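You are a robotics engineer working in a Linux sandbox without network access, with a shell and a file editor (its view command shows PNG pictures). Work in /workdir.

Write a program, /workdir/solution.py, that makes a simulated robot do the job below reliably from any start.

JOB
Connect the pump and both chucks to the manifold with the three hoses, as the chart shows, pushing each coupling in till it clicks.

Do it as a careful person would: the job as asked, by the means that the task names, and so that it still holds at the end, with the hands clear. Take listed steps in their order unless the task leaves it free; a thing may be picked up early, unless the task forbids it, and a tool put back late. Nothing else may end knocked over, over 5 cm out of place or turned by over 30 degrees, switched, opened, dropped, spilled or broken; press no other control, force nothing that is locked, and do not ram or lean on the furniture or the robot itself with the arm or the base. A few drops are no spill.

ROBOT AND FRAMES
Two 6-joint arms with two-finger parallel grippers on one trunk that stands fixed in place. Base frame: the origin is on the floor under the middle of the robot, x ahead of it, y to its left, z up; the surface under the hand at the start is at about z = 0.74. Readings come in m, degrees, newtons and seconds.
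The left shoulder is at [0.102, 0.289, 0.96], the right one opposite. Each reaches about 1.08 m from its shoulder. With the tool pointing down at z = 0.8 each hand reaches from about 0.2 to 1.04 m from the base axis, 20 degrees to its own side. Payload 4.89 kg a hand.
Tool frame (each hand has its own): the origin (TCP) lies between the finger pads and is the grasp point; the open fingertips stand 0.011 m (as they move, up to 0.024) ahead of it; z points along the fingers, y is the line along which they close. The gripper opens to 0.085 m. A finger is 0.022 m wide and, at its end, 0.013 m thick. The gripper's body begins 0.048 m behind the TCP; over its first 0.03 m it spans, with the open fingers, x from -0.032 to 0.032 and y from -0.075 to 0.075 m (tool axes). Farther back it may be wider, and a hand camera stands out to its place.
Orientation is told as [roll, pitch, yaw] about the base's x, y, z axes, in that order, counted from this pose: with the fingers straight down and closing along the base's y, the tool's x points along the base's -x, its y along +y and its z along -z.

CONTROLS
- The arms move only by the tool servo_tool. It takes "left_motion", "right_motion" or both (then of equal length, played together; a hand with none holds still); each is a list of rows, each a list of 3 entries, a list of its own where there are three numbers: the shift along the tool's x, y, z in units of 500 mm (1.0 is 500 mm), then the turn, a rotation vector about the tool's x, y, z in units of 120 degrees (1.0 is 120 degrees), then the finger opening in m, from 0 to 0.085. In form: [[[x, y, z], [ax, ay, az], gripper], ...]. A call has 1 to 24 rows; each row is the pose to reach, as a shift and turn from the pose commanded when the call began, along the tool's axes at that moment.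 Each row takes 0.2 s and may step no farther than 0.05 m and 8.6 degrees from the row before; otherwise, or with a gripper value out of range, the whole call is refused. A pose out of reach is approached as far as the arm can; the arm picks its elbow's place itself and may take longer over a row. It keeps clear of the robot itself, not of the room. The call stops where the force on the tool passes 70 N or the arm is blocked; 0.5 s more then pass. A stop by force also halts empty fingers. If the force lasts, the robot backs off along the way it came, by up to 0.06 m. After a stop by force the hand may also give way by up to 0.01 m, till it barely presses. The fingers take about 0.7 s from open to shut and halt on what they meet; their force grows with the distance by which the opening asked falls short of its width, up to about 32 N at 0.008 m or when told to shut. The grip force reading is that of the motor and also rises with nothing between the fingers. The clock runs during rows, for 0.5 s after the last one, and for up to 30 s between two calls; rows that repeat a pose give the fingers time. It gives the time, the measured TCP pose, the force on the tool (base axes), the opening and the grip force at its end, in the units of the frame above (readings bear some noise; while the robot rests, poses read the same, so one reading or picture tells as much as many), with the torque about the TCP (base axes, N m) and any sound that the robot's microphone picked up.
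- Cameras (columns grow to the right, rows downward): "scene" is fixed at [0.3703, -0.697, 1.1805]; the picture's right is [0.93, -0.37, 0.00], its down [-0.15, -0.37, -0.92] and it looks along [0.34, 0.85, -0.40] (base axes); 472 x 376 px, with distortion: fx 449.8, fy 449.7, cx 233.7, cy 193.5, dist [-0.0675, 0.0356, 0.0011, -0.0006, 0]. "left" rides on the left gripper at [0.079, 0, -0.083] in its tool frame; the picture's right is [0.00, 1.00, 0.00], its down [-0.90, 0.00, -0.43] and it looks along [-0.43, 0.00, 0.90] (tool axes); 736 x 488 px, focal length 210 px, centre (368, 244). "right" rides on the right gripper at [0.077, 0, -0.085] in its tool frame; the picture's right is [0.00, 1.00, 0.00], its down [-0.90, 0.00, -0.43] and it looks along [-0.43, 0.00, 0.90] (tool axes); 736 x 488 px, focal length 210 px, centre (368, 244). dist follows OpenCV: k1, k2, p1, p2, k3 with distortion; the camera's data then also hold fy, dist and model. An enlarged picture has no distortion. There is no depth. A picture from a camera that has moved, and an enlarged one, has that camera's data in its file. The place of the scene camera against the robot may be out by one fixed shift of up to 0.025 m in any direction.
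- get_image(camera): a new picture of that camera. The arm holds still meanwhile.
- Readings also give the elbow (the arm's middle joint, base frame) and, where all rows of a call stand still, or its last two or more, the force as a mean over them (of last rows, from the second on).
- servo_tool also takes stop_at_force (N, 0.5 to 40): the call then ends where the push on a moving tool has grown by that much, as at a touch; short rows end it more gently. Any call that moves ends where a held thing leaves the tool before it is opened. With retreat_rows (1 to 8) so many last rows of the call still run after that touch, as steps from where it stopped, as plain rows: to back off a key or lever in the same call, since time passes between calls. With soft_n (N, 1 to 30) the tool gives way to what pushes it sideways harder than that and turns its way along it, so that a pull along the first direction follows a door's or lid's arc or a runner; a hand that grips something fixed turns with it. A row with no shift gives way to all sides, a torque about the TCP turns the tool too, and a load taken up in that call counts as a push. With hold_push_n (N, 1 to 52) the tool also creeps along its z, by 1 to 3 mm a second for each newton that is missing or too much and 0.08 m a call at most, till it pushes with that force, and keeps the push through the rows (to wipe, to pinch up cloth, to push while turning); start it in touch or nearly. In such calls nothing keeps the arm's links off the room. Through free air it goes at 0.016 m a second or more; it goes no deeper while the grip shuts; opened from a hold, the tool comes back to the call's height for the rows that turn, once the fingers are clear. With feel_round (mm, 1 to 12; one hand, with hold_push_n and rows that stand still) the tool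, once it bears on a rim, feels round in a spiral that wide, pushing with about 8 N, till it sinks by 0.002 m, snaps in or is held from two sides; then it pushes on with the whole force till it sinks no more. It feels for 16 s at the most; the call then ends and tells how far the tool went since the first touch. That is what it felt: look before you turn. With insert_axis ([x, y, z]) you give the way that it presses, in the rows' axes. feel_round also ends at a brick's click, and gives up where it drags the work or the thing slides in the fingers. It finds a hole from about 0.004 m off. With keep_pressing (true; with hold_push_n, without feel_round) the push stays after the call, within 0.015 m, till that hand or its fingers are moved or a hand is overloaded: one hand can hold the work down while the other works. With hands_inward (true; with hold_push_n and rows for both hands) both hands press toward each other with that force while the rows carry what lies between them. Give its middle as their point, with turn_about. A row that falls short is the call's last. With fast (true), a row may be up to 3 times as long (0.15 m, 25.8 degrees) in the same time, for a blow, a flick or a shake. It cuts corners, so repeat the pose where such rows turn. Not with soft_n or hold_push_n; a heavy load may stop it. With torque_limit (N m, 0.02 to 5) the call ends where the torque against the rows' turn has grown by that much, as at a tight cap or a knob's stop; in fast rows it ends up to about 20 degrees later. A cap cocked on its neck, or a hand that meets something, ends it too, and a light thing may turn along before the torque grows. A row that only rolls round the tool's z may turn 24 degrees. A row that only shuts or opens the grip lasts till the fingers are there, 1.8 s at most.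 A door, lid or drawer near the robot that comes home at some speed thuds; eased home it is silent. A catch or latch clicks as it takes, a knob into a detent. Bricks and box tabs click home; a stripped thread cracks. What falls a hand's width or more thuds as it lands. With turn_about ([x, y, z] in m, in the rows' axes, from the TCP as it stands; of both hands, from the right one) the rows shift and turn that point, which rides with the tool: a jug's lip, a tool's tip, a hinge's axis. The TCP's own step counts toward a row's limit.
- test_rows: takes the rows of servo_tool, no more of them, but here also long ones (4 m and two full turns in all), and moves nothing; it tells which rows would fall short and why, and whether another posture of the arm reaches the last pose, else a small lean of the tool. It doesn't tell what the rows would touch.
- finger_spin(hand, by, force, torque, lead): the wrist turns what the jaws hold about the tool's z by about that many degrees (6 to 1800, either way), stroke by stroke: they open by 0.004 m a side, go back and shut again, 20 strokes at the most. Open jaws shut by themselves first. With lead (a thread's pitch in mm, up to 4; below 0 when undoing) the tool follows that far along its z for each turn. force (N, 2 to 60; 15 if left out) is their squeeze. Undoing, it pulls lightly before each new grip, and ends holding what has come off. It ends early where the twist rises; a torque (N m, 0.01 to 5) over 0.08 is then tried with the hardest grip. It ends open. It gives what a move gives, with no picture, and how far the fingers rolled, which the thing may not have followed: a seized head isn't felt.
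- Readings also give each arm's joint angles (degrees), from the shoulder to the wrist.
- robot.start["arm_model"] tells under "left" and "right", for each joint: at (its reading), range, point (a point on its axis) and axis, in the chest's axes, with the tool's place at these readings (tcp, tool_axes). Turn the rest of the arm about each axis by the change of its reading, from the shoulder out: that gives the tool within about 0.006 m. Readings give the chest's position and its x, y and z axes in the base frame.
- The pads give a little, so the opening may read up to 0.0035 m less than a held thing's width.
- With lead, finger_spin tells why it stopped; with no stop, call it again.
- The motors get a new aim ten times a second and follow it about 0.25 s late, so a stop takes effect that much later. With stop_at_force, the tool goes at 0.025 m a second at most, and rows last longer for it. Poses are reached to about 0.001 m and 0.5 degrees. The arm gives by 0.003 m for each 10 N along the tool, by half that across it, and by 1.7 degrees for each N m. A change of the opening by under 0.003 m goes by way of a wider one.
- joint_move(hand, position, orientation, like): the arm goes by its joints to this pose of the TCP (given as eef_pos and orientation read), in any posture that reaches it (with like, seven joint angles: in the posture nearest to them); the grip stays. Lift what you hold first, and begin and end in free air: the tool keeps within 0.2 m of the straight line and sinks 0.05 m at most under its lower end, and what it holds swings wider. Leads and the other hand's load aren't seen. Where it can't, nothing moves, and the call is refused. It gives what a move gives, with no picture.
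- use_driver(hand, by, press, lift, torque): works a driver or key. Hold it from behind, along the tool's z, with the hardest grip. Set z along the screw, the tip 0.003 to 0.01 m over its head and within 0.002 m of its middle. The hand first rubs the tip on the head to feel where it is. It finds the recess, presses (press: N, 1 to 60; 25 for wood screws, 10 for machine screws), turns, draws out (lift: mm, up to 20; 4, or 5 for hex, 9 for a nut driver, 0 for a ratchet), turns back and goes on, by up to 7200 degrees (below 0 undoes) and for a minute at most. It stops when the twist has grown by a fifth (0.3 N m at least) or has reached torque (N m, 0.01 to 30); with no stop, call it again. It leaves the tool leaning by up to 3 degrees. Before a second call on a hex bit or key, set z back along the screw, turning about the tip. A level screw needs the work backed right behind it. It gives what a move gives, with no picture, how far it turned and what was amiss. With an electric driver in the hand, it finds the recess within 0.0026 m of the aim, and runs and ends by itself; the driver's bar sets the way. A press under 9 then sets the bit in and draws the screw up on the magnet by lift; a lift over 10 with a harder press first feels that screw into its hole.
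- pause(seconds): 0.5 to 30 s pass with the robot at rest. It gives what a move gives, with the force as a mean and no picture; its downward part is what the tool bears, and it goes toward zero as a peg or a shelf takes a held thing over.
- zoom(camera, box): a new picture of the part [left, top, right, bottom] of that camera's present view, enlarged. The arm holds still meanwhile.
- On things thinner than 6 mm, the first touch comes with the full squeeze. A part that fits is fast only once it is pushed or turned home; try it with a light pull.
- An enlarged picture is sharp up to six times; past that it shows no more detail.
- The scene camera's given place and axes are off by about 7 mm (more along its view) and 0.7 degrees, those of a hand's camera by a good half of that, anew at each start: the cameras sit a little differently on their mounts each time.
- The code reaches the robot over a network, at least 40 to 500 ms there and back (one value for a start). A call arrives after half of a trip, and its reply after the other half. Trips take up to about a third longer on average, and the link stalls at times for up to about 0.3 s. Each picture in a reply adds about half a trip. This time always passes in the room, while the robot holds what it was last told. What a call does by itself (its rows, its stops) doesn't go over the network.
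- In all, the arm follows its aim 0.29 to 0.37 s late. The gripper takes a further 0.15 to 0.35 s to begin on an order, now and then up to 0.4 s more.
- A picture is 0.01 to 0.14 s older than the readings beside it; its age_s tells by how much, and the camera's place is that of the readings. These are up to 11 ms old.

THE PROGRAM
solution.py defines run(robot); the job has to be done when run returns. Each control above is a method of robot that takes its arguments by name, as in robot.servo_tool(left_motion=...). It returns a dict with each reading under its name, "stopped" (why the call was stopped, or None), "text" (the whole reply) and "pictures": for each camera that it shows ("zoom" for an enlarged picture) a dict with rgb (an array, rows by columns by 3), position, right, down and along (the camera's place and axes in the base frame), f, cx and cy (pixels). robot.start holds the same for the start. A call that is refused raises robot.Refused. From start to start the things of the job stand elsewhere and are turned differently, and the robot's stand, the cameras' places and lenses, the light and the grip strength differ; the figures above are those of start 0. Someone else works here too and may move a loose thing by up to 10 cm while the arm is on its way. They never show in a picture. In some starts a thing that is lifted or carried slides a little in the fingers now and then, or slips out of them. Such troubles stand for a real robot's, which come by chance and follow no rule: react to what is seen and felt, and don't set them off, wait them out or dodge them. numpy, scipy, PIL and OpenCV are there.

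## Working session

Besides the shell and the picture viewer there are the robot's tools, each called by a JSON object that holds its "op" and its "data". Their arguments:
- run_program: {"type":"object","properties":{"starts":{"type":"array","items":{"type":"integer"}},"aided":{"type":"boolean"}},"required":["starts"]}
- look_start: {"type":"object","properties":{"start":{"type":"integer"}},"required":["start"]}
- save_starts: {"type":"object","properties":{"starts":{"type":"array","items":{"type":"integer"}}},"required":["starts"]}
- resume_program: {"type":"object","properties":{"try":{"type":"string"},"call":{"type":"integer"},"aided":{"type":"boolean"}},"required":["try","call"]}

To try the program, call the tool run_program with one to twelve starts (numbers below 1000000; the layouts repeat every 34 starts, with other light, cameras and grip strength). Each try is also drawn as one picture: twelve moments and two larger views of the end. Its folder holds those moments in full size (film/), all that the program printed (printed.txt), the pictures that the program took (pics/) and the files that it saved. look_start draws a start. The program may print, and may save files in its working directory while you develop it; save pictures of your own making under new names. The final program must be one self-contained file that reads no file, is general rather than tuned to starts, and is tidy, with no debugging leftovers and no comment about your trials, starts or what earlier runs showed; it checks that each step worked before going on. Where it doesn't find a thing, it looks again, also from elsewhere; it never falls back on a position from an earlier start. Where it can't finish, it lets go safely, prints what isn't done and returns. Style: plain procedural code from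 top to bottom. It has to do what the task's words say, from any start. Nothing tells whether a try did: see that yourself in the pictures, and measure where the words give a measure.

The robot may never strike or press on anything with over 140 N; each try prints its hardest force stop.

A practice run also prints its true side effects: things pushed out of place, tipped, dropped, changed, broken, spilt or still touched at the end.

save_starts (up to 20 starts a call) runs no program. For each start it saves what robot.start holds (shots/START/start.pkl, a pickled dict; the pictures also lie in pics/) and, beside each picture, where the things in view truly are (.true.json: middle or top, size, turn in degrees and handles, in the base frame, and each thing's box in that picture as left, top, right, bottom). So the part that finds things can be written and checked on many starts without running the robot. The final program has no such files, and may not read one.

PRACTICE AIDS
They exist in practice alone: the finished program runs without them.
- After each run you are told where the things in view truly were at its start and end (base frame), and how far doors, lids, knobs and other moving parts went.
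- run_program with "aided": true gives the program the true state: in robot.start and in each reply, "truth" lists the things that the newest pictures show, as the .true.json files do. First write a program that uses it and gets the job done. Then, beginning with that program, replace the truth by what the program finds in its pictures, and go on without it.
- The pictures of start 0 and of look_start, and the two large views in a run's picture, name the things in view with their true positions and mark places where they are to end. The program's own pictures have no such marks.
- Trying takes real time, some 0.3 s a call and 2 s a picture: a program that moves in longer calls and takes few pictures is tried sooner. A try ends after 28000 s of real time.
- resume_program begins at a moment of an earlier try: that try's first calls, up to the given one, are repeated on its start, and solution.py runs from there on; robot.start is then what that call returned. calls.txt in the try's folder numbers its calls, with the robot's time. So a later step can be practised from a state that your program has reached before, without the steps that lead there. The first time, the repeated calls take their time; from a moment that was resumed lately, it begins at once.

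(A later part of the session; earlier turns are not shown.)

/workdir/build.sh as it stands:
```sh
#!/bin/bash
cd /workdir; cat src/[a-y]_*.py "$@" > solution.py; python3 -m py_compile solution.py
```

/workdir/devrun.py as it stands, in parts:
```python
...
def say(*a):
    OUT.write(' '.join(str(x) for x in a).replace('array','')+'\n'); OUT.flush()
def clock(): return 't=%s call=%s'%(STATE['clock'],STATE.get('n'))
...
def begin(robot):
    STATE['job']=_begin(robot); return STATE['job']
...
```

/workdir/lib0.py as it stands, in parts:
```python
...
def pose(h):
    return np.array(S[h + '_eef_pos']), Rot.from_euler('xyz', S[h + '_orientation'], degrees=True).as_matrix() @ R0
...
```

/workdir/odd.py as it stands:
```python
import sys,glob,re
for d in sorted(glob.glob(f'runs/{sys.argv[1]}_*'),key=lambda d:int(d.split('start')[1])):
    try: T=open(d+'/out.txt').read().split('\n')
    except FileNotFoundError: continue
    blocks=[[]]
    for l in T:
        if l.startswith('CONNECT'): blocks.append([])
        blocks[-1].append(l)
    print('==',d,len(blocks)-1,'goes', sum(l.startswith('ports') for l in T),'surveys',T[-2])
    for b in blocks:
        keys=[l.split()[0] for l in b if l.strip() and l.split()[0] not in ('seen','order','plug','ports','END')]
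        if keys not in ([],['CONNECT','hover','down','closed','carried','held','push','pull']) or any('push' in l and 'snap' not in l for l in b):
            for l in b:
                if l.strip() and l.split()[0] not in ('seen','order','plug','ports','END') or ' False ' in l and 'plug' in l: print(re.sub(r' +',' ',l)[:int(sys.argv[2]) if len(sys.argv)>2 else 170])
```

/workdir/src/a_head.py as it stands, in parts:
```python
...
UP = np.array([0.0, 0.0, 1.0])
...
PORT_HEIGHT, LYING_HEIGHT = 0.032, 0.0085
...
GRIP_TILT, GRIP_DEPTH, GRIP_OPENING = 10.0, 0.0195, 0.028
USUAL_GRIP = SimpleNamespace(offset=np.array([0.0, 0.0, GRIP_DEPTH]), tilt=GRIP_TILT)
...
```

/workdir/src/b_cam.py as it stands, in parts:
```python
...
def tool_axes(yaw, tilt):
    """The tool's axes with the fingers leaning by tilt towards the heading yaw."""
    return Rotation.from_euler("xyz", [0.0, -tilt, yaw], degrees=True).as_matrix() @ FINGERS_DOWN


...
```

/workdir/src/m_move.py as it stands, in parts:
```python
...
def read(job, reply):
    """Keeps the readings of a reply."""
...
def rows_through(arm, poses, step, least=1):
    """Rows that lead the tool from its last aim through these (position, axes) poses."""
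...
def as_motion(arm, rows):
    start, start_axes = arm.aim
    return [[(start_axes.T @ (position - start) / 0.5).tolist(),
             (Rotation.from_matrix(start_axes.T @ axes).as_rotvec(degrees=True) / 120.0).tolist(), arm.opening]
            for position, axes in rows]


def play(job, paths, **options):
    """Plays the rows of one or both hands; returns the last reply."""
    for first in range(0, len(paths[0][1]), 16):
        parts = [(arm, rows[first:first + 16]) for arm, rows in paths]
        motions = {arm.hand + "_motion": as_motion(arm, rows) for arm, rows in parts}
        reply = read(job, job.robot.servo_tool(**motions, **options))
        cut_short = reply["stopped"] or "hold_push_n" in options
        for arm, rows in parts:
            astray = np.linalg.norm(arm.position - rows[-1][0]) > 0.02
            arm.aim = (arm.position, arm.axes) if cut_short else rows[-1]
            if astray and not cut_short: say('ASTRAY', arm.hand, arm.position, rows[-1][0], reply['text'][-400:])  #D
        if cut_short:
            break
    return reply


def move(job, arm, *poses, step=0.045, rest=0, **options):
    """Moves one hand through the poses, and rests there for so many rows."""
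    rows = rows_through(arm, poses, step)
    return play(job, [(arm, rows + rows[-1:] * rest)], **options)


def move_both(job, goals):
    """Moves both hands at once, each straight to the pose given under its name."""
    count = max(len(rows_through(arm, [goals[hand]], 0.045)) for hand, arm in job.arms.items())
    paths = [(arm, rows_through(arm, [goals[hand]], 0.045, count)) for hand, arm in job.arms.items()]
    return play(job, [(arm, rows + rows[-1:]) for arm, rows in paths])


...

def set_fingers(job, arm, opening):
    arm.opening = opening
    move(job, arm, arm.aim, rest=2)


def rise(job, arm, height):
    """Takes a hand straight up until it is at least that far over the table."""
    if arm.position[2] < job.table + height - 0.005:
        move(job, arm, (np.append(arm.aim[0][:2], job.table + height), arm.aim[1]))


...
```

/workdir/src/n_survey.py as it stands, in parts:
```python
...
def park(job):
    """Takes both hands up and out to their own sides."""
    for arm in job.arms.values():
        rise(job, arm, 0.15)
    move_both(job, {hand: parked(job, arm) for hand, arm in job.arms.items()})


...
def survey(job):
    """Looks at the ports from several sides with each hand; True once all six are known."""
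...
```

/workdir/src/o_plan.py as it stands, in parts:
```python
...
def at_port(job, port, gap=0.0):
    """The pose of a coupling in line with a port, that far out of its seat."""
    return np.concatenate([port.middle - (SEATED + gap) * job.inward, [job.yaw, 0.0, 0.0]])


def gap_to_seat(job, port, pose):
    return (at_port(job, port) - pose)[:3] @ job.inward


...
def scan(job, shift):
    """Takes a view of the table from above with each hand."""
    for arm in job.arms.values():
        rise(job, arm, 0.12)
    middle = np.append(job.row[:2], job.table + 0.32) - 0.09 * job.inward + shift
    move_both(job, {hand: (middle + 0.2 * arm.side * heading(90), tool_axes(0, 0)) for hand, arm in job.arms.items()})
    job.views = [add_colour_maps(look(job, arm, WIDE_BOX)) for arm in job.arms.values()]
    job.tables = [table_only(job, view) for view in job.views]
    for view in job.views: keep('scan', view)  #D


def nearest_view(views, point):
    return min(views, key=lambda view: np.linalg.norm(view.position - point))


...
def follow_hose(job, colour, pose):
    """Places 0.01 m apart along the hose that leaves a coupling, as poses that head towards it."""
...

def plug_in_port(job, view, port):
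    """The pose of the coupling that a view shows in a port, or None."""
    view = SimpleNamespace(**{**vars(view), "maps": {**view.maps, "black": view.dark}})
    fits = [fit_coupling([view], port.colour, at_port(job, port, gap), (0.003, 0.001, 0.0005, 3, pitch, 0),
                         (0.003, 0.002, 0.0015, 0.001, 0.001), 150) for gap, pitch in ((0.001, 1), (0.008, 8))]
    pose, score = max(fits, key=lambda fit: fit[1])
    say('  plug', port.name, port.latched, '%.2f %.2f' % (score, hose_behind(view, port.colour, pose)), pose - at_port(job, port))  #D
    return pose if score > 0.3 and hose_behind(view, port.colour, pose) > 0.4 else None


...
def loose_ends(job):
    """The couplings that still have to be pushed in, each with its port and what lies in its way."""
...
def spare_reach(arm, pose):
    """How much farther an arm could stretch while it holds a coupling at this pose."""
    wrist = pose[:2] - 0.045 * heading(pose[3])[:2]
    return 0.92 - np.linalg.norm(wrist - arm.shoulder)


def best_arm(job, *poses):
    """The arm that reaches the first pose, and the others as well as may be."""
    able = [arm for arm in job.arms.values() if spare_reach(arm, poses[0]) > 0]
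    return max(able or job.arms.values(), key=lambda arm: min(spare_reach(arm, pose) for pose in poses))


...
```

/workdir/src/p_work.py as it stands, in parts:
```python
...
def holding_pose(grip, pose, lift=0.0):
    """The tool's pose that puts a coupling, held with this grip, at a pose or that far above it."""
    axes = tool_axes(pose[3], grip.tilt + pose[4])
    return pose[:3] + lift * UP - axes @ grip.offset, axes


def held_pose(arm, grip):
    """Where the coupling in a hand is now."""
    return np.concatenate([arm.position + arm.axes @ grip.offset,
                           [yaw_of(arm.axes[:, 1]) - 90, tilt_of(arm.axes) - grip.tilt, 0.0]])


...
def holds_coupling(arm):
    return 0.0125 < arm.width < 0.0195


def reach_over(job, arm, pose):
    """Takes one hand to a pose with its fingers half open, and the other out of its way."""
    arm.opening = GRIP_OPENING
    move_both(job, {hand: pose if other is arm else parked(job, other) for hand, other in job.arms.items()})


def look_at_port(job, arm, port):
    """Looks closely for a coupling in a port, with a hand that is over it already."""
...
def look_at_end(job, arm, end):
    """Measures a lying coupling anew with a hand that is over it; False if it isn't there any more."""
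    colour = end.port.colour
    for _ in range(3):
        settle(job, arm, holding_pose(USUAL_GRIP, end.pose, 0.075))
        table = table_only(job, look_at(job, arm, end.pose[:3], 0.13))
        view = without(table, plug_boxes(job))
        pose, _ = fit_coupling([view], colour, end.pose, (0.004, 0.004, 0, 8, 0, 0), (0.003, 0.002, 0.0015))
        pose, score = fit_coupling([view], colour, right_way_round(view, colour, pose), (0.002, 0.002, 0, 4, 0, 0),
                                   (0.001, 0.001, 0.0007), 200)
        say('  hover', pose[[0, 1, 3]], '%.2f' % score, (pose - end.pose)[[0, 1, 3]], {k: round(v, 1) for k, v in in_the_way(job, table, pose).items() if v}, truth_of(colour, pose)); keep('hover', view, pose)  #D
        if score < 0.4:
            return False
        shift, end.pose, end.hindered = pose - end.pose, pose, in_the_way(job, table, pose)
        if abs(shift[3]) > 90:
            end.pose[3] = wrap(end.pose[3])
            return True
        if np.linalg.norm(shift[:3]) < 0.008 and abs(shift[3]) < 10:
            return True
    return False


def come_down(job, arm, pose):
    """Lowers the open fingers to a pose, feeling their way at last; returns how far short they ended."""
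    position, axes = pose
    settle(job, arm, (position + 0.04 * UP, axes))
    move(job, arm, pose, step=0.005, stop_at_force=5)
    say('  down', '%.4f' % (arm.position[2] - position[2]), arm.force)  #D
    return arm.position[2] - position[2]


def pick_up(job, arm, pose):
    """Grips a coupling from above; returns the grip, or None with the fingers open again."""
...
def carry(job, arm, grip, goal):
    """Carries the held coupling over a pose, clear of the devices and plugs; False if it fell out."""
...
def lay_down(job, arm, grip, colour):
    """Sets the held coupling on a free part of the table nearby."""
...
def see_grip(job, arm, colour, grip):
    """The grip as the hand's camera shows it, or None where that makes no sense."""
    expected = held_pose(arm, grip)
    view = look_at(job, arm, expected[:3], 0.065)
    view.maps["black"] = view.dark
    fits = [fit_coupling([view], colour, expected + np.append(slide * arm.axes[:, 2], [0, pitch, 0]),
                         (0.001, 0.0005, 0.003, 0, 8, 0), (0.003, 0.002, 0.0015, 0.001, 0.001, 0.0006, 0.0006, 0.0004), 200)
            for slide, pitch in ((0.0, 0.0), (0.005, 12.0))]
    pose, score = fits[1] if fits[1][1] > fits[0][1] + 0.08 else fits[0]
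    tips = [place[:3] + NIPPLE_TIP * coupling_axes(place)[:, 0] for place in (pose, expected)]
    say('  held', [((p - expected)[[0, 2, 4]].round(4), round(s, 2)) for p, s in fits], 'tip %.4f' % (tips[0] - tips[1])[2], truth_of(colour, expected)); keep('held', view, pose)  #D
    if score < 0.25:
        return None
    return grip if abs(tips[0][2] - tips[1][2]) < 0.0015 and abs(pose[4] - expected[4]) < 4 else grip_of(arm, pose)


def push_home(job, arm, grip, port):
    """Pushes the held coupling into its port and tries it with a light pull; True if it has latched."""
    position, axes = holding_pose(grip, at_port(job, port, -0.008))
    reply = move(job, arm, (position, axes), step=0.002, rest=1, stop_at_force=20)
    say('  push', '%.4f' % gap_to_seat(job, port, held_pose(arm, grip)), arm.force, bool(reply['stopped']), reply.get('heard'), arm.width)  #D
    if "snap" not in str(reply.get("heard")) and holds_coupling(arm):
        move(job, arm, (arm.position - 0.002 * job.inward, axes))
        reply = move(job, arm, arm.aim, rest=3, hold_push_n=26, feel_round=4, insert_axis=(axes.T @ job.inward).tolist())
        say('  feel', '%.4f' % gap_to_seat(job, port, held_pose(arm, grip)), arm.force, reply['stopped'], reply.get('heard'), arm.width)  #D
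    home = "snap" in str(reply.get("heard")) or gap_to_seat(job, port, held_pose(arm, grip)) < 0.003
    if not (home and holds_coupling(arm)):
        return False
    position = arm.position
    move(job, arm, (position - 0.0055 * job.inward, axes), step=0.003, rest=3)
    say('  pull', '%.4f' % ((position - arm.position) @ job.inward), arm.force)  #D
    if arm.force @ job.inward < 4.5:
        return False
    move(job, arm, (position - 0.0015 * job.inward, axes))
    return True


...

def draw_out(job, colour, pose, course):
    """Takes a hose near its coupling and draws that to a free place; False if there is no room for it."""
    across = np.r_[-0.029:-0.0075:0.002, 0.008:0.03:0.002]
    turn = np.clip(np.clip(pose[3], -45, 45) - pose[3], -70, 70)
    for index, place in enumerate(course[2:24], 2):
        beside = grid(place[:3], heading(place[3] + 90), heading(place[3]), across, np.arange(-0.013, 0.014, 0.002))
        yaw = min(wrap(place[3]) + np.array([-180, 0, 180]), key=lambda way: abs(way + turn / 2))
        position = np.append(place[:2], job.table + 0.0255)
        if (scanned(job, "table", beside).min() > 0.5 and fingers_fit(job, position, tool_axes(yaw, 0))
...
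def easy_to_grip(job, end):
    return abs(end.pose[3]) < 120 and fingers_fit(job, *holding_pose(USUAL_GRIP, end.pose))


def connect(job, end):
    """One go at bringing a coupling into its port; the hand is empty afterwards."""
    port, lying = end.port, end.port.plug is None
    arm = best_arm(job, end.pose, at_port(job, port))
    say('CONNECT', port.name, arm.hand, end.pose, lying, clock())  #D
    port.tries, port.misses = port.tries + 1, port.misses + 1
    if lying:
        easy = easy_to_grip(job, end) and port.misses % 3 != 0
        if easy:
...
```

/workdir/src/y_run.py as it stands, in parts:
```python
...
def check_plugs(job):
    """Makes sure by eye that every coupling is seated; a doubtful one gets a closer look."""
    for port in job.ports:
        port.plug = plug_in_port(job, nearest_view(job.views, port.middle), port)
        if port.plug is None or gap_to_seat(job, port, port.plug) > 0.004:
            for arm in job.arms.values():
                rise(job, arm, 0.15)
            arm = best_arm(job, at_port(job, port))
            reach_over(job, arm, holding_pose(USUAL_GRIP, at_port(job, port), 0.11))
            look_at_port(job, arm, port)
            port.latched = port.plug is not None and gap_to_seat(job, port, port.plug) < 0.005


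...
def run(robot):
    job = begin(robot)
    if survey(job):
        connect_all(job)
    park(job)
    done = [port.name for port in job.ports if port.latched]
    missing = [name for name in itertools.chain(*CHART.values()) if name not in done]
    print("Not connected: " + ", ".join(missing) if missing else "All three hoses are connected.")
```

```bash
cd /workdir && cat > exp4.py <<'E'
def run(robot):
    job=begin(robot); park(job)
    for hand,p in (('left',[0.75,0.25,0.80]),('right',[0.85,-0.18,0.87])):
        arm=job.arms[hand]; R=tool_axes(20,10); p=np.array(p)
        def rep(tag,goal):
            out=[]
            for k in range(4):
                out.append((1000*(arm.position-goal)).round(1)); 
                if k<3: read(job,robot.pause(seconds=0.5))
            say(tag,*out, np.degrees(Rotation.from_matrix(arm.axes@R.T).as_rotvec()).round(2))
        move(job,arm,(p+0.11*UP,R),rest=1); rep('long',p+0.11*UP)
        for step,rest in ((0.045,2),(0.045,4),(0.015,2),(0.045,0)):
            move(job,arm,(p+0.075*UP,R),step=step,rest=rest); rep(f'down {step} {rest}',p+0.075*UP)
            move(job,arm,(p+0.04*UP,R),step=step,rest=rest); rep(f'down {step} {rest}',p+0.04*UP)
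            move(job,arm,(p,R),step=0.005,stop_at_force=5); rep('guard',p)
            move(job,arm,(p+0.11*UP,R),step=step,rest=rest); rep(f'up {step} {rest}',p+0.11*UP)
        park(job)
E
./build.sh devrun.py exp4.py
```

```text
(no output)
```

{"op": "run_program", "data": {"starts": [2], "aided": true}}

```text
start 2: the program ran to its end; ended at 216 s after 139 calls; force stops 0; side effects: none; picture: runs/011_start2/film.png
truly, at the start (base frame, m): black hose middle [0.632, 0.339, 0.744]; black coupling middle [0.763, 0.417, 0.748], turned -93.0 degrees; black coupling middle [0.754, 0.248, 0.748], turned -93.0 degrees; blue hose middle [0.651, -0.053, 0.744]; blue coupling middle [0.723, 0.082, 0.748], turned -62.0 degrees; blue coupling middle [0.803, -0.068, 0.748], turned -62.0 degrees; red hose middle [0.573, -0.236, 0.744]; red coupling middle [0.693, -0.143, 0.748], turned -86.0 degrees; red coupling middle [0.705, -0.313, 0.748], turned -86.0 degrees
truly, at the end (base frame, m): black hose middle [0.632, 0.339, 0.744]; black coupling middle [0.763, 0.417, 0.748], turned -93.0 degrees; black coupling middle [0.754, 0.248, 0.748], turned -93.0 degrees; blue hose middle [0.651, -0.053, 0.744]; blue coupling middle [0.723, 0.082, 0.748], turned -62.0 degrees; blue coupling middle [0.803, -0.068, 0.748], turned -62.0 degrees; red hose middle [0.573, -0.236, 0.744]; red coupling middle [0.693, -0.143, 0.748], turned -86.0 degrees; red coupling middle [0.705, -0.313, 0.748], turned -86.0 degrees
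```

```bash
cd /workdir && cat runs/011_start2/out.txt
```

```text
long [-2.  -1.2  0.1] [-2.  -0.9  0.3] [-2.  -0.9  0.3] [-2.  -0.9  0.3] [ 0.03 -0.09 -0.1 ]
down 0.045 2 [-1.7 -0.9  1.6] [-1.8 -0.9  1.8] [-1.8 -0.9  1.7] [-1.8 -0.9  1.7] [ 0.03 -0.09 -0.1 ]
down 0.045 2 [-0.4 -1.8  1.6] [-0.3 -1.8  1.8] [-0.4 -1.8  1.8] [-0.4 -1.8  1.8] [ 0.03 -0.09 -0.1 ]
guard [ 0.5 -1.  -0.1] [ 0.4 -1.1  0. ] [ 0.4 -1.1  0. ] [ 0.4 -1.1  0. ] [ 0.03 -0.09 -0.1 ]
up 0.045 2 [-0.4  1.9 -0.2] [-0.4  1.8 -0.4] [-0.3  1.8 -0.3] [-0.4  1.8 -0.3] [ 0.03 -0.09 -0.1 ]
down 0.045 4 [-2.2  1.3 -0.1] [-2.2  1.3 -0.1] [-2.2  1.3 -0.1] [-2.2  1.3 -0.1] [ 0.03 -0.09 -0.1 ]
down 0.045 4 [-1.7  1.   0.6] [-1.7  1.   0.6] [-1.7  1.   0.6] [-1.7  1.   0.6] [ 0.03 -0.09 -0.1 ]
guard [ 0.   0.3 -0.1] [0.  0.4 0. ] [0.1 0.4 0. ] [0.1 0.4 0. ] [ 0.03 -0.09 -0.1 ]
up 0.045 4 [-1.2  0.3 -1.5] [-1.2  0.3 -1.6] [-1.2  0.3 -1.6] [-1.2  0.3 -1.6] [ 0.03 -0.09 -0.1 ]
down 0.015 2 [-0.5  0.2 -2.3] [-0.5  0.2 -2.1] [-0.5  0.2 -2.1] [-0.5  0.2 -2.1] [ 0.03 -0.09 -0.1 ]
down 0.015 2 [ 0.   0.4 -0.7] [ 0.   0.4 -0.6] [ 0.   0.4 -0.6] [ 0.   0.4 -0.6] [ 0.03 -0.09 -0.1 ]
guard [-0.1 -0.5 -0.7] [-0.2 -0.5 -0.6] [-0.2 -0.5 -0.6] [-0.2 -0.5 -0.6] [ 0.03 -0.09 -0.1 ]
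up 0.015 2 [-1.6 -1.1 -0.7] [-1.5 -1.2 -0.8] [-1.5 -1.2 -0.8] [-1.5 -1.2 -0.8] [ 0.03 -0.09 -0.1 ]
down 0.045 0 [ 0.6 -1.8 -1.2] [ 0.4 -1.7 -0.9] [ 0.4 -1.7 -0.9] [ 0.4 -1.7 -0.9] [ 0.03 -0.09 -0.1 ]
down 0.045 0 [ 0.2 -0.5 -0.3] [ 0.3 -0.4 -0.3] [ 0.3 -0.5 -0.3] [ 0.3 -0.5 -0.3] [ 0.03 -0.09 -0.1 ]
guard [-0.4 -0.1 -0.1] [-0.4  0.   0.1] [-0.5  0.   0. ] [-0.4  0.   0. ] [ 0.03 -0.09 -0.1 ]
up 0.045 0 [ 1.2  3.6 -1.2] [ 1.4  3.5 -1.2] [ 1.4  3.5 -1.2] [ 1.4  3.5 -1.2] [ 0.03 -0.09 -0.1 ]
long [-2.1  3.  -0.9] [-2.2  2.8 -0.9] [-2.2  2.8 -0.9] [-2.1  2.8 -0.9] [-0.16  0.15 -0.02]
down 0.045 2 [-0.1  1.8 -1.4] [-0.2  1.8 -1.3] [-0.2  1.8 -1.3] [-0.2  1.8 -1.3] [-0.16  0.15 -0.02]
down 0.045 2 [-0.2  0.5 -1.2] [-0.2  0.6 -1.1] [-0.2  0.6 -1.1] [-0.2  0.6 -1.1] [-0.16  0.15 -0.02]
guard [ 0.8  1.4 -0.2] [ 0.8  1.4 -0.2] [ 0.8  1.4 -0.2] [ 0.8  1.4 -0.2] [-0.16  0.15 -0.02]
up 0.045 2 [-1.6  1.7 -0.4] [-1.5  1.7 -0.5] [-1.5  1.7 -0.5] [-1.5  1.7 -0.5] [-0.16  0.15 -0.02]
down 0.045 4 [-3.5  2.   0. ] [-3.5  2.  -0.1] [-3.5  2.  -0.1] [-3.5  2.  -0.1] [-0.16  0.15 -0.02]
down 0.045 4 [-2.9  2.9  2.1] [-2.9  2.9  2.2] [-2.9  2.9  2.2] [-2.9  2.9  2.2] [-0.16  0.15 -0.02]
guard [-0.1 -1.5 -0.4] [ 0.  -1.4 -0.4] [ 0.  -1.4 -0.4] [ 0.  -1.4 -0.4] [-0.16  0.15 -0.02]
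up 0.045 4 [-1.7  2.1  0.4] [-1.7  2.1  0.4] [-1.7  2.1  0.4] [-1.7  2.1  0.4] [-0.09 -0.03 -0.02]
down 0.015 2 [-0.5  0.9 -0.5] [-0.6  0.9 -0.5] [-0.6  0.9 -0.5] [-0.6  0.9 -0.5] [-0.09 -0.03 -0.02]
down 0.015 2 [-0.5 -0.4 -1.4] [-0.5 -0.3 -1.3] [-0.5 -0.3 -1.3] [-0.5 -0.3 -1.3] [-0.09 -0.03 -0.02]
guard [-0.7  1.3 -0.8] [-0.7  1.2 -0.8] [-0.7  1.2 -0.8] [-0.7  1.2 -0.8] [-0.09 -0.03 -0.02]
up 0.015 2 [ 0.   0.6 -0.6] [ 0.1  0.7 -0.7] [ 0.1  0.6 -0.7] [ 0.1  0.6 -0.7] [-0.09 -0.03 -0.02]
down 0.045 0 [ 1.   0.4 -0.1] [ 1.   0.3 -0.2] [ 1.   0.2 -0.2] [ 1.   0.3 -0.2] [-0.09 -0.03 -0.02]
down 0.045 0 [-0.1  1.   0.6] [0.  0.8 0.3] [0.  0.8 0.3] [0.  0.8 0.3] [-0.09 -0.03 -0.02]
guard [ 0.1  0.4 -1.6] [ 0.1  0.4 -1.5] [ 0.1  0.4 -1.5] [ 0.1  0.4 -1.5] [-0.09 -0.03 -0.02]
up 0.045 0 [-0.5 -2.1 -1.4] [-0.5 -2.  -1.1] [-0.5 -2.  -1.1] [-0.5 -2.  -1.1] [-0.09 -0.03 -0.02]
```

```bash
cd /workdir && cat > exp4.py <<'E'
def run(robot):
    job=begin(robot); park(job)
    for hand,p in (('left',[0.75,0.25,0.80]),('right',[0.85,-0.18,0.87])):
        arm=job.arms[hand]; R=tool_axes(20,10); p=np.array(p)
        for k in range(5):
            out=[]; g=p+0.11*UP*(k%2==0)
            for d in (0,0,0.001,0.002,0.004,0.008,0.016):
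                g=g+[-d,0,0]; move(job,arm,(g,R)); out.append((1000*(arm.position-g)).round(1))
            say(*out)
        park(job)
E
./build.sh devrun.py exp4.py
```

```text
(no output)
```

{"op": "run_program", "data": {"starts": [2], "aided": true}}

```text
start 2: the program ran to its end; ended at 95 s after 73 calls; force stops 0; side effects: none; picture: runs/012_start2/film.png
truly, at the start (base frame, m): black hose middle [0.632, 0.339, 0.744]; black coupling middle [0.763, 0.417, 0.748], turned -93.0 degrees; black coupling middle [0.754, 0.248, 0.748], turned -93.0 degrees; blue hose middle [0.651, -0.053, 0.744]; blue coupling middle [0.723, 0.082, 0.748], turned -62.0 degrees; blue coupling middle [0.803, -0.068, 0.748], turned -62.0 degrees; red hose middle [0.573, -0.236, 0.744]; red coupling middle [0.693, -0.143, 0.748], turned -86.0 degrees; red coupling middle [0.705, -0.313, 0.748], turned -86.0 degrees
truly, at the end (base frame, m): black hose middle [0.632, 0.339, 0.744]; black coupling middle [0.763, 0.417, 0.748], turned -93.0 degrees; black coupling middle [0.754, 0.248, 0.748], turned -93.0 degrees; blue hose middle [0.651, -0.053, 0.744]; blue coupling middle [0.723, 0.082, 0.748], turned -62.0 degrees; blue coupling middle [0.803, -0.068, 0.748], turned -62.0 degrees; red hose middle [0.573, -0.236, 0.744]; red coupling middle [0.693, -0.143, 0.748], turned -86.0 degrees; red coupling middle [0.705, -0.313, 0.748], turned -86.0 degrees
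```

```bash
cd /workdir && cat runs/012_start2/out.txt
```

```text
[-2.  -1.3  0.3] [-2.  -0.9  0.3] [-1.  -0.9  0.3] [-0.8 -1.2  0.2] [-0.7 -1.1 -0.1] [-0.4 -1.   0.2] [-0.8 -0.6  0.4]
[ 0.2  1.8 -0.8] [ 0.   2.  -0.7] [ 0.4  1.1 -0.5] [ 0.2  1.6 -1.6] [-0.2  0.6 -1.6] [ 0.1  0.5 -1.5] [ 0.2 -0.2 -1.9]
[-0.6 -0.2  0.7] [-0.7 -0.3  0.9] [-0.4  0.2  0.1] [ 0.  -0.2  0. ] [-0.9 -0.2 -0.1] [-0.7 -0.4 -1. ] [ 0.7 -0.6 -0.6]
[0.7 0.1 0.9] [0.5 0.2 0.9] [0.6 1.  0.7] [-0.7  0.4  0.5] [-1.   1.2  1.7] [-1.3  1.   1. ] [-1.5  0.3  1.2]
[-2.1  0.3 -0.2] [-2.1  0.2 -0.3] [-1.1  0.2 -0.2] [-0.5  0.  -0.4] [-0.2 -0.1 -0.2] [-0.5  0.3  0.2] [ 0.4 -0.3 -0.4]
[-2.1  1.  -3. ] [-1.4  0.8 -2.5] [-0.4  0.8 -2.5] [-0.5  0.9 -1.6] [ 0.1  1.  -0.8] [-0.2 -0.3 -1.9] [-0.3 -0.4 -1.3]
[0.3 0.3 0.8] [ 0.4 -0.2  0.4] [-0.1 -0.5  0.3] [ 0.6 -0.6  0. ] [-0.4 -0.1  0.1] [ 0.  -0.3  0. ] [-0.6  0.   0.8]
[-1.6  3.3 -3.6] [-1.9  3.6 -2.5] [-1.5  2.5 -2.5] [-0.7  2.2 -1. ] [-0.1  0.6 -1.3] [-0.2  0.5  0. ] [-0.6 -0.5 -1.4]
[-0.1 -1.2  0.1] [-0.4 -1.2 -0.1] [ 1.1 -0.5 -0.1] [ 0.8 -0.3 -0.4] [ 0.6 -0.1  0.4] [ 0.8 -0.5  0.2] [ 1.1 -0.6 -1.4]
[ 1.3 -2.8  0.6] [ 1.3 -2.6  0.8] [ 1.6 -2.1  0.9] [ 1.3 -2.1  0.9] [ 0.9 -0.6  0.6] [ 1.4 -0.7  0.8] [ 0.8 -2.  -1.1]
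```

```bash
cd /workdir && python3 - <<'E'
s=open('src/m_move.py').read()
a=s.index('def play('); b=s.index('def move(')
s=s[:a]+'''def rows_for_call(arm, rows):
    """How many of these rows one call can take."""
    return len(list(itertools.takewhile(lambda row: max(map(np.linalg.norm, row[:2])) < 0.9, as_motion(arm, rows[:24]))))


def play(job, paths, **options):
    """Plays the rows of one or both hands, given under their names; returns the last reply."""
    arms = [job.arms[hand] for hand in paths]
    while True:
        count = min(rows_for_call(arm, paths[arm.hand]) for arm in arms)
        motions = {arm.hand + "_motion": as_motion(arm, paths[arm.hand][:count]) for arm in arms}
        reply = read(job, job.robot.servo_tool(**motions, **options))
        cut_short = reply["stopped"] or "hold_push_n" in options
        for arm in arms:
            arm.aim = (arm.position, arm.axes) if cut_short else paths[arm.hand][count - 1]
            if np.linalg.norm(arm.position - arm.aim[0]) > 0.02: say('ASTRAY', arm.hand, arm.position, arm.aim[0], reply['text'][-400:])  #D
        paths = {hand: rows[count:] for hand, rows in paths.items()}
        if cut_short or not any(paths.values()):
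            return reply


'''+s[b:]
s=s.replace("play(job, [(arm, rows + rows[-1:] * rest)], **options)","play(job, {arm.hand: rows + rows[-1:] * rest}, **options)")
a=s.index('    paths = [(arm, rows_through'); b=s.index('def set_fingers')
s=s[:a]+'''    paths = {hand: rows_through(arm, [goals[hand]], 0.045, count) for hand, arm in job.arms.items()}
    return play(job, {hand: rows + rows[-1:] for hand, rows in paths.items()})


def settle(job, arm, pose, within=0.0008, **options):
    """Moves a hand to a pose and corrects it by the readings; True if it got there."""
    for _ in range(4):
        if move(job, arm, pose, **options)["stopped"]:
            return False
        arm.aim = (arm.position, arm.axes)
        if np.linalg.norm(arm.position - pose[0]) < within:
            break
    return np.linalg.norm(arm.position - pose[0]) < 0.005


'''+s[b:]
open('src/m_move.py','w').write(s)

s=open('src/o_plan.py').read()
s=s.replace('def plug_in_port(job, view, port):\n    """The pose of the coupling that a view shows in a port, or None."""',
 'def plug_in_port(job, view, port, least):\n    """The pose of the coupling that a view shows in a port with at least that score, or None."""')
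s=s.replace("if score > 0.3 and hose_behind","if score > least and hose_behind")
open('src/o_plan.py','w').write(s)
s=open('src/y_run.py').read()
s=s.replace("nearest_view(job.views, port.middle), port)","nearest_view(job.views, port.middle), port, 0.3)")
s=s.replace('''    if survey(job):
        connect_all(job)
    park(job)
''','''    try:
        if survey(job):
            connect_all(job)
    except robot.Refused as refusal:
        print("A call was refused:", refusal)
        for arm in job.arms.values():
            set_fingers(job, arm, max(arm.opening, GRIP_OPENING))
    park(job)
''')
open('src/y_run.py','w').write(s)

s=open('src/p_work.py').read()
s=s.replace('''    rise(job, arm, 0.12)
    settle(job, arm, holding_pose(USUAL_GRIP, at_port(job, port, 0.01), 0.075))
''','''    rise(job, arm, 0.12)
    move(job, arm, holding_pose(USUAL_GRIP, at_port(job, port, 0.01), 0.075), rest=1)
''').replace("plug_in_port(job, view, port)","plug_in_port(job, view, port, 0.42)")
s=s.replace('''        settle(job, arm, holding_pose(USUAL_GRIP, end.pose, 0.075))
''','''        if not settle(job, arm, holding_pose(USUAL_GRIP, end.pose, 0.075), within=0.005, rest=1):
            return False
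''')
s=s.replace('''    settle(job, arm, (position + 0.04 * UP, axes))
    move(job, arm, pose, step=0.005, stop_at_force=5)
''','''    if settle(job, arm, (position + 0.04 * UP, axes), within=0.0015):
        settle(job, arm, pose, within=0.0015, step=0.005, stop_at_force=5)
''')
s=s.replace("abs(tips[0][2] - tips[1][2]) < 0.0015","abs(tips[0][2] - tips[1][2]) < 0.002")
a=s.index('def push_home'); b=s.index('def draw_out')
s=s[:a]+'''def push(job, arm, position, axes):
    """Pushes the held coupling towards a place beyond its seat, until it bears hard."""
    return move(job, arm, (position, axes), step=0.002, rest=1, stop_at_force=20)


def push_home(job, arm, grip, port):
    """Pushes the held coupling in until it clicks and tries it with a light pull; True if it has latched."""
    position, axes = holding_pose(grip, at_port(job, port, -0.009))
    reply = push(job, arm, position, axes)
    say('  push', '%.4f' % gap_to_seat(job, port, held_pose(arm, grip)), arm.force, bool(reply['stopped']), reply.get('heard'), arm.width)  #D
    if "snap" not in str(reply.get("heard")) and holds_coupling(arm):
        move(job, arm, (arm.position - 0.002 * job.inward, axes))
        reply = move(job, arm, arm.aim, rest=3, hold_push_n=26, feel_round=4, insert_axis=(axes.T @ job.inward).tolist())
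        say('  feel', '%.4f' % gap_to_seat(job, port, held_pose(arm, grip)), arm.force, reply['stopped'], reply.get('heard'), arm.width)  #D
    home = "snap" in str(reply.get("heard")) or gap_to_seat(job, port, held_pose(arm, grip)) < 0.003
    if not (home and holds_coupling(arm)):
        return False
    seated = arm.position
    for distance in (0.0035, 0.005, 0.0065):
        move(job, arm, (seated - distance * job.inward, axes), step=0.002, rest=2)
        say('  pull', '%.4f' % ((seated - arm.position) @ job.inward), arm.force)  #D
        if arm.force @ job.inward > 4.5:
            reply = push(job, arm, seated + 0.009 * job.inward, axes)
            say('  seat', '%.4f' % ((seated - arm.position) @ job.inward), arm.force, bool(reply['stopped']), reply.get('heard'))  #D
            if not reply["stopped"]:
                move(job, arm, (arm.position, axes))
            return holds_coupling(arm)
    return False


def line_up(job, arm, grip, port):
    """Checks the grip before a port and brings the nipple close to it; returns the grip and whether it will do."""
    seen = None
    if settle(job, arm, holding_pose(grip, at_port(job, port, 0.05)), within=0.005, step=0.015, rest=1):
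        seen = see_grip(job, arm, port.colour, grip) if holds_coupling(arm) else None
    if seen is None or seen.offset[2] > GRIP_DEPTH + 0.006 or abs(seen.tilt - GRIP_TILT) > 8:
        return seen or grip, False
    move(job, arm, holding_pose(seen, at_port(job, port, 0.022)), step=0.015)
    return seen, settle(job, arm, holding_pose(seen, at_port(job, port, 0.017))) and holds_coupling(arm)


def plug_in(job, arm, grip, port):
    """Brings the held coupling into its port, or else lays it down to be gripped anew."""
    for _ in range(3):
        gap = gap_to_seat(job, port, held_pose(arm, grip))
        if gap > 0.016:
            grip, ready = line_up(job, arm, grip, port)
            if not ready:
                break
        else:
            move(job, arm, holding_pose(grip, at_port(job, port, gap)))
        port.latched = push_home(job, arm, grip, port)
        if port.latched or not holds_coupling(arm):
            return
        move(job, arm, holding_pose(grip, at_port(job, port, 0.025)), step=0.003, stop_at_force=10)
        if gap_to_seat(job, port, held_pose(arm, grip)) < 0.02:
            return
    if holds_coupling(arm):
        lay_down(job, arm, grip, port.colour)


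'''+s[b:]
a=s.index('def connect(')
s=s[:a]+'''def take_from_table(job, arm, end):
    """Grips a lying coupling; one that is hard to get at is drawn free for the next go instead."""
    port = end.port
    port.misses += 1
    easy = easy_to_grip(job, end) and port.misses % 3 != 0
    if easy:
        reach_over(job, arm, holding_pose(USUAL_GRIP, end.pose, 0.11))
        if not look_at_end(job, arm, end):
            return None
        easy = easy_to_grip(job, end)
    if not easy or max(end.hindered.values()) > 0.5:
        rise(job, arm, 0.12)
        if draw_out(job, port.colour, end.pose, follow_hose(job, port.colour, end.pose)) or not easy:
            return None
    return pick_up(job, arm, end.pose)


def take_at_port(job, arm, port):
    """Grips a coupling that hangs in its port without having latched."""
    reach_over(job, arm, holding_pose(USUAL_GRIP, port.plug, 0.11))
    look_at_port(job, arm, port)
    return None if port.plug is None else pick_up(job, arm, port.plug)


def connect(job, end):
    """One go at bringing a coupling into its port; the hand is empty afterwards."""
    port, lying = end.port, end.port.plug is None
    arm = best_arm(job, end.pose, at_port(job, port))
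    say('CONNECT', port.name, arm.hand, end.pose, lying, clock())  #D
    grip = take_from_table(job, arm, end) if lying else take_at_port(job, arm, port)
    port.tries, port.plug = port.tries + 1, None
    if grip is None:
        return
    port.misses = 0
    stage = at_port(job, port, 0.05)
    if lying and spare_reach(arm, at_port(job, port)) < 0:
        stage[:2] = job.row[0] - 0.13, -0.03 * arm.side
        if carry(job, arm, grip, stage):
            lay_down(job, arm, grip, port.colour)
    elif not lying or carry(job, arm, grip, stage):
        plug_in(job, arm, grip, port)
    set_fingers(job, arm, GRIP_OPENING)
    if port.latched:
        port.plug = at_port(job, port)
    elif np.linalg.norm((held_pose(arm, grip) - at_port(job, port))[:3]) < 0.035:
        look_at_port(job, arm, port)
'''
open('src/p_work.py','w').write(s)
s=open('odd.py').read()
s=s.replace("'push','pull'])","'push','pull','seat'],['CONNECT','hover','down','closed','carried','held','push','pull','pull','seat'])")
open('odd.py','w').write(s)
E
cat > exp5.py <<'E'
def place(job, colour, which, pose_fn, drop=False):
    """dev: put a coupling somewhere awkward"""
    scan(job, np.zeros(3))
    end=[e for e in loose_ends(job) if e.port.name==which][0]
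    goal=pose_fn(end)
    arm=best_arm(job,end.pose,goal)
    grip=take_from_table(job,arm,end)
    say('PLACE',which,goal,grip is not None)
    if grip is None: return
    if carry(job,arm,grip,goal):
        move(job,arm,holding_pose(grip,goal,0.002),step=0.005,stop_at_force=4)
    set_fingers(job,arm,GRIP_OPENING)
def do(job,which):
    port=[p for p in job.ports if p.name==which][0]
    for k in range(3):
        if port.latched: break
        scan(job,np.zeros(3))
        connect(job,[e for e in loose_ends(job) if e.port.name==which][0])
def half(job,which,gap,off=0.0):
    scan(job, np.zeros(3))
    end=[e for e in loose_ends(job) if e.port.name==which][0]; port=end.port
    arm=best_arm(job,end.pose,at_port(job,port)); grip=take_from_table(job,arm,end)
    if grip and carry(job,arm,grip,at_port(job,port,0.05)):
        grip,ok=line_up(job,arm,grip,port)
        move(job,arm,holding_pose(grip,at_port(job,port,gap)),step=0.002)
    set_fingers(job,arm,GRIP_OPENING); look_at_port(job,arm,port)
_ca=connect_all
def connect_all(job):
    P={p.name:p for p in job.ports}; lv=job.table+LYING_HEIGHT
    key=(round(job.row[0],2),round(job.row[1],2),round(job.robot.start['left_eef_pos'][0],2))
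    scan(job,np.zeros(3)); e={x.port.name:x for x in loose_ends(job)}
    y=e['pump'].pose[1]
    mode=min(MODES,key=lambda m:abs(m[0]-y))[1]; say('MODE',mode)
    def at(port,gap,dy,yaw): return lambda end: np.r_[P[port].middle[0]-gap,P[port].middle[1]+dy,lv,yaw,0,0]
    if mode=='half':
        half(job,'pump',0.004); half(job,'manifold A',0.007); half(job,'chuck B',0.003)
    if mode=='cover':
        place(job,'blue','manifold A',at('manifold PUMP',0.11,0.0,10)); do(job,'manifold PUMP'); do(job,'pump')
        place(job,'red','manifold B',at('chuck A',0.06,0.0,40)); do(job,'chuck A')
    if mode=='edge':
        do(job,'manifold B'); place(job,'red','chuck B',at('manifold B',0.385,-0.14,-135))
        do(job,'manifold PUMP'); place(job,'black','pump',at('manifold PUMP',0.27,0.25,140))
    if mode=='relay':
        place(job,'red','manifold B',at('chuck B',0.05,-0.17,10)); 
        place(job,'black','pump',at('pump',0.035,0.02,80))
    if mode=='own':
        place(job,'black','pump',at('manifold PUMP',0.09,0.005,-20)); do(job,'manifold PUMP')
        place(job,'blue','chuck A',at('manifold A',0.05,0.0,0)); do(job,'manifold A')
    for p in job.ports: p.tries=p.misses=0
    say('CONNECT === GO')
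    _ca(job)
MODES=[(0.363,'half'),(0.478,'cover'),(0.248,'edge'),(0.555,'relay'),(0.27,'own')]
E
./build.sh devrun.py exp5.py
```

```text
(no output)
```

{"op": "run_program", "data": {"starts": [5,7,14,6,9], "aided": true}}

```text
start 5: the program ran to its end; ended at 374 s after 229 calls; force stops 0; side effects: none; picture: runs/013_start5/film.png
truly, at the start (base frame, m): black hose middle [0.597, 0.247, 0.744]; black coupling middle [0.698, 0.362, 0.748], turned -75.0 degrees; black coupling middle [0.742, 0.198, 0.748], turned -75.0 degrees; blue hose middle [0.654, 0.078, 0.744]; blue coupling middle [0.786, 0.154, 0.748], turned -94.0 degrees; blue coupling middle [0.775, -0.016, 0.748], turned -94.0 degrees; red hose middle [0.666, -0.22, 0.744]; red coupling middle [0.799, -0.145, 0.748], turned -94.0 degrees; red coupling middle [0.785, -0.314, 0.748], turned -94.0 degrees
truly, at the end (base frame, m): black hose middle [0.721, 0.243, 0.755]; black coupling middle [0.847, 0.314, 0.771], turned -90.0 degrees; black coupling middle [0.848, 0.169, 0.772], turned -90.0 degrees; blue hose middle [0.724, 0.019, 0.755]; blue coupling middle [0.848, 0.114, 0.772], turned -90.0 degrees; blue coupling middle [0.848, -0.076, 0.772], turned -90.0 degrees; red hose middle [0.736, -0.081, 0.759]; red coupling middle [0.848, 0.059, 0.772], turned -90.0 degrees; red coupling middle [0.848, -0.221, 0.772], turned -90.0 degrees
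All three hoses are connected.

start 7: the program ran to its end; ended at 665 s after 353 calls; force stops 0; side effects: none; picture: runs/013_start7/film.png
truly, at the start (base frame, m): black hose middle [0.708, 0.38, 0.744]; black coupling middle [0.826, 0.477, 0.748], turned -84.0 degrees; black coupling middle [0.842, 0.307, 0.748], turned -84.0 degrees; blue hose middle [0.694, 0.074, 0.744]; blue coupling middle [0.813, 0.169, 0.748], turned -85.0 degrees; blue coupling middle [0.827, 0.0, 0.748], turned -85.0 degrees; red hose middle [0.618, -0.113, 0.744]; red coupling middle [0.77, -0.129, 0.748], turned -130.0 degrees; red coupling middle [0.661, -0.259, 0.748], turned -130.0 degrees
truly, at the end (base frame, m): black hose middle [0.788, 0.24, 0.774]; black coupling middle [0.883, 0.349, 0.772], turned -89.0 degrees; black coupling middle [0.883, 0.204, 0.772], turned -90.0 degrees; blue hose middle [0.759, 0.052, 0.755]; blue coupling middle [0.883, 0.149, 0.772], turned -90.0 degrees; blue coupling middle [0.883, -0.041, 0.772], turned -90.0 degrees; red hose middle [0.771, -0.046, 0.759]; red coupling middle [0.883, 0.094, 0.772], turned -89.0 degrees; red coupling middle [0.883, -0.186, 0.772], turned -90.0 degrees
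All three hoses are connected.

start 14: the program ran to its end; ended at 404 s after 241 calls; force stops 0; side effects: none; picture: runs/013_start14/film.png
truly, at the start (base frame, m): black hose middle [0.587, 0.125, 0.744]; black coupling middle [0.676, 0.249, 0.748], turned -70.0 degrees; black coupling middle [0.736, 0.089, 0.748], turned -70.0 degrees; blue hose middle [0.597, -0.141, 0.744]; blue coupling middle [0.665, -0.028, 0.748], turned -56.0 degrees; blue coupling middle [0.76, -0.169, 0.748], turned -56.0 degrees; red hose middle [0.516, -0.257, 0.742]; red coupling middle [0.667, -0.243, 0.748], turned -119.0 degrees; red coupling middle [0.586, -0.392, 0.748], turned -118.0 degrees
truly, at the end (base frame, m): black hose middle [0.686, 0.134, 0.756]; black coupling middle [0.813, 0.208, 0.772], turned -90.0 degrees; black coupling middle [0.813, 0.063, 0.772], turned -90.0 degrees; blue hose middle [0.695, -0.061, 0.756]; blue coupling middle [0.813, 0.008, 0.772], turned -90.0 degrees; blue coupling middle [0.813, -0.182, 0.772], turned -90.0 degrees; red hose middle [0.7, -0.187, 0.759]; red coupling middle [0.812, -0.048, 0.772], turned -89.0 degrees; red coupling middle [0.813, -0.327, 0.772], turned -90.0 degrees
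All three hoses are connected.

start 6: the program ran to its end; ended at 334 s after 201 calls; force stops 0; side effects: none; picture: runs/013_start6/film.png
truly, at the start (base frame, m): black hose middle [0.652, 0.508, 0.744]; black coupling middle [0.798, 0.554, 0.748], turned -106.0 degrees; black coupling middle [0.749, 0.391, 0.748], turned -106.0 degrees; blue hose middle [0.633, 0.178, 0.744]; blue coupling middle [0.753, 0.272, 0.748], turned -86.0 degrees; blue coupling middle [0.766, 0.102, 0.748], turned -86.0 degrees; red hose middle [0.727, -0.18, 0.744]; red coupling middle [0.798, -0.045, 0.748], turned -62.0 degrees; red coupling middle [0.879, -0.195, 0.748], turned -61.0 degrees
truly, at the end (base frame, m): black hose middle [0.721, 0.384, 0.756]; black coupling middle [0.848, 0.455, 0.772], turned -90.0 degrees; black coupling middle [0.848, 0.31, 0.772], turned -90.0 degrees; blue hose middle [0.724, 0.161, 0.754]; blue coupling middle [0.848, 0.255, 0.772], turned -90.0 degrees; blue coupling middle [0.848, 0.065, 0.771], turned -90.0 degrees; red hose middle [0.736, 0.061, 0.759]; red coupling middle [0.848, 0.2, 0.772], turned -90.0 degrees; red coupling middle [0.848, -0.08, 0.772], turned -90.0 degrees
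All three hoses are connected.

start 9: the program ran to its end; ended at 326 s after 202 calls; force stops 0; side effects: none; picture: runs/013_start9/film.png
truly, at the start (base frame, m): black hose middle [0.658, 0.274, 0.745]; black coupling middle [0.81, 0.265, 0.748], turned -127.0 degrees; black coupling middle [0.707, 0.129, 0.749], turned -128.0 degrees; blue hose middle [0.652, 0.102, 0.744]; blue coupling middle [0.804, 0.116, 0.748], turned -118.0 degrees; blue coupling middle [0.724, -0.033, 0.748], turned -118.0 degrees; red hose middle [0.721, -0.35, 0.744]; red coupling middle [0.785, -0.211, 0.748], turned -59.0 degrees; red coupling middle [0.874, -0.356, 0.748], turned -59.0 degrees
truly, at the end (base frame, m): black hose middle [0.76, 0.183, 0.759]; black coupling middle [0.883, 0.278, 0.772], turned -90.0 degrees; black coupling middle [0.883, 0.133, 0.771], turned -89.0 degrees; blue hose middle [0.766, 0.008, 0.756]; blue coupling middle [0.883, 0.078, 0.772], turned -90.0 degrees; blue coupling middle [0.883, -0.112, 0.772], turned -90.0 degrees; red hose middle [0.771, -0.116, 0.758]; red coupling middle [0.883, 0.023, 0.772], turned -90.0 degrees; red coupling middle [0.883, -0.257, 0.772], turned -90.0 degrees
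All three hoses are connected.
```

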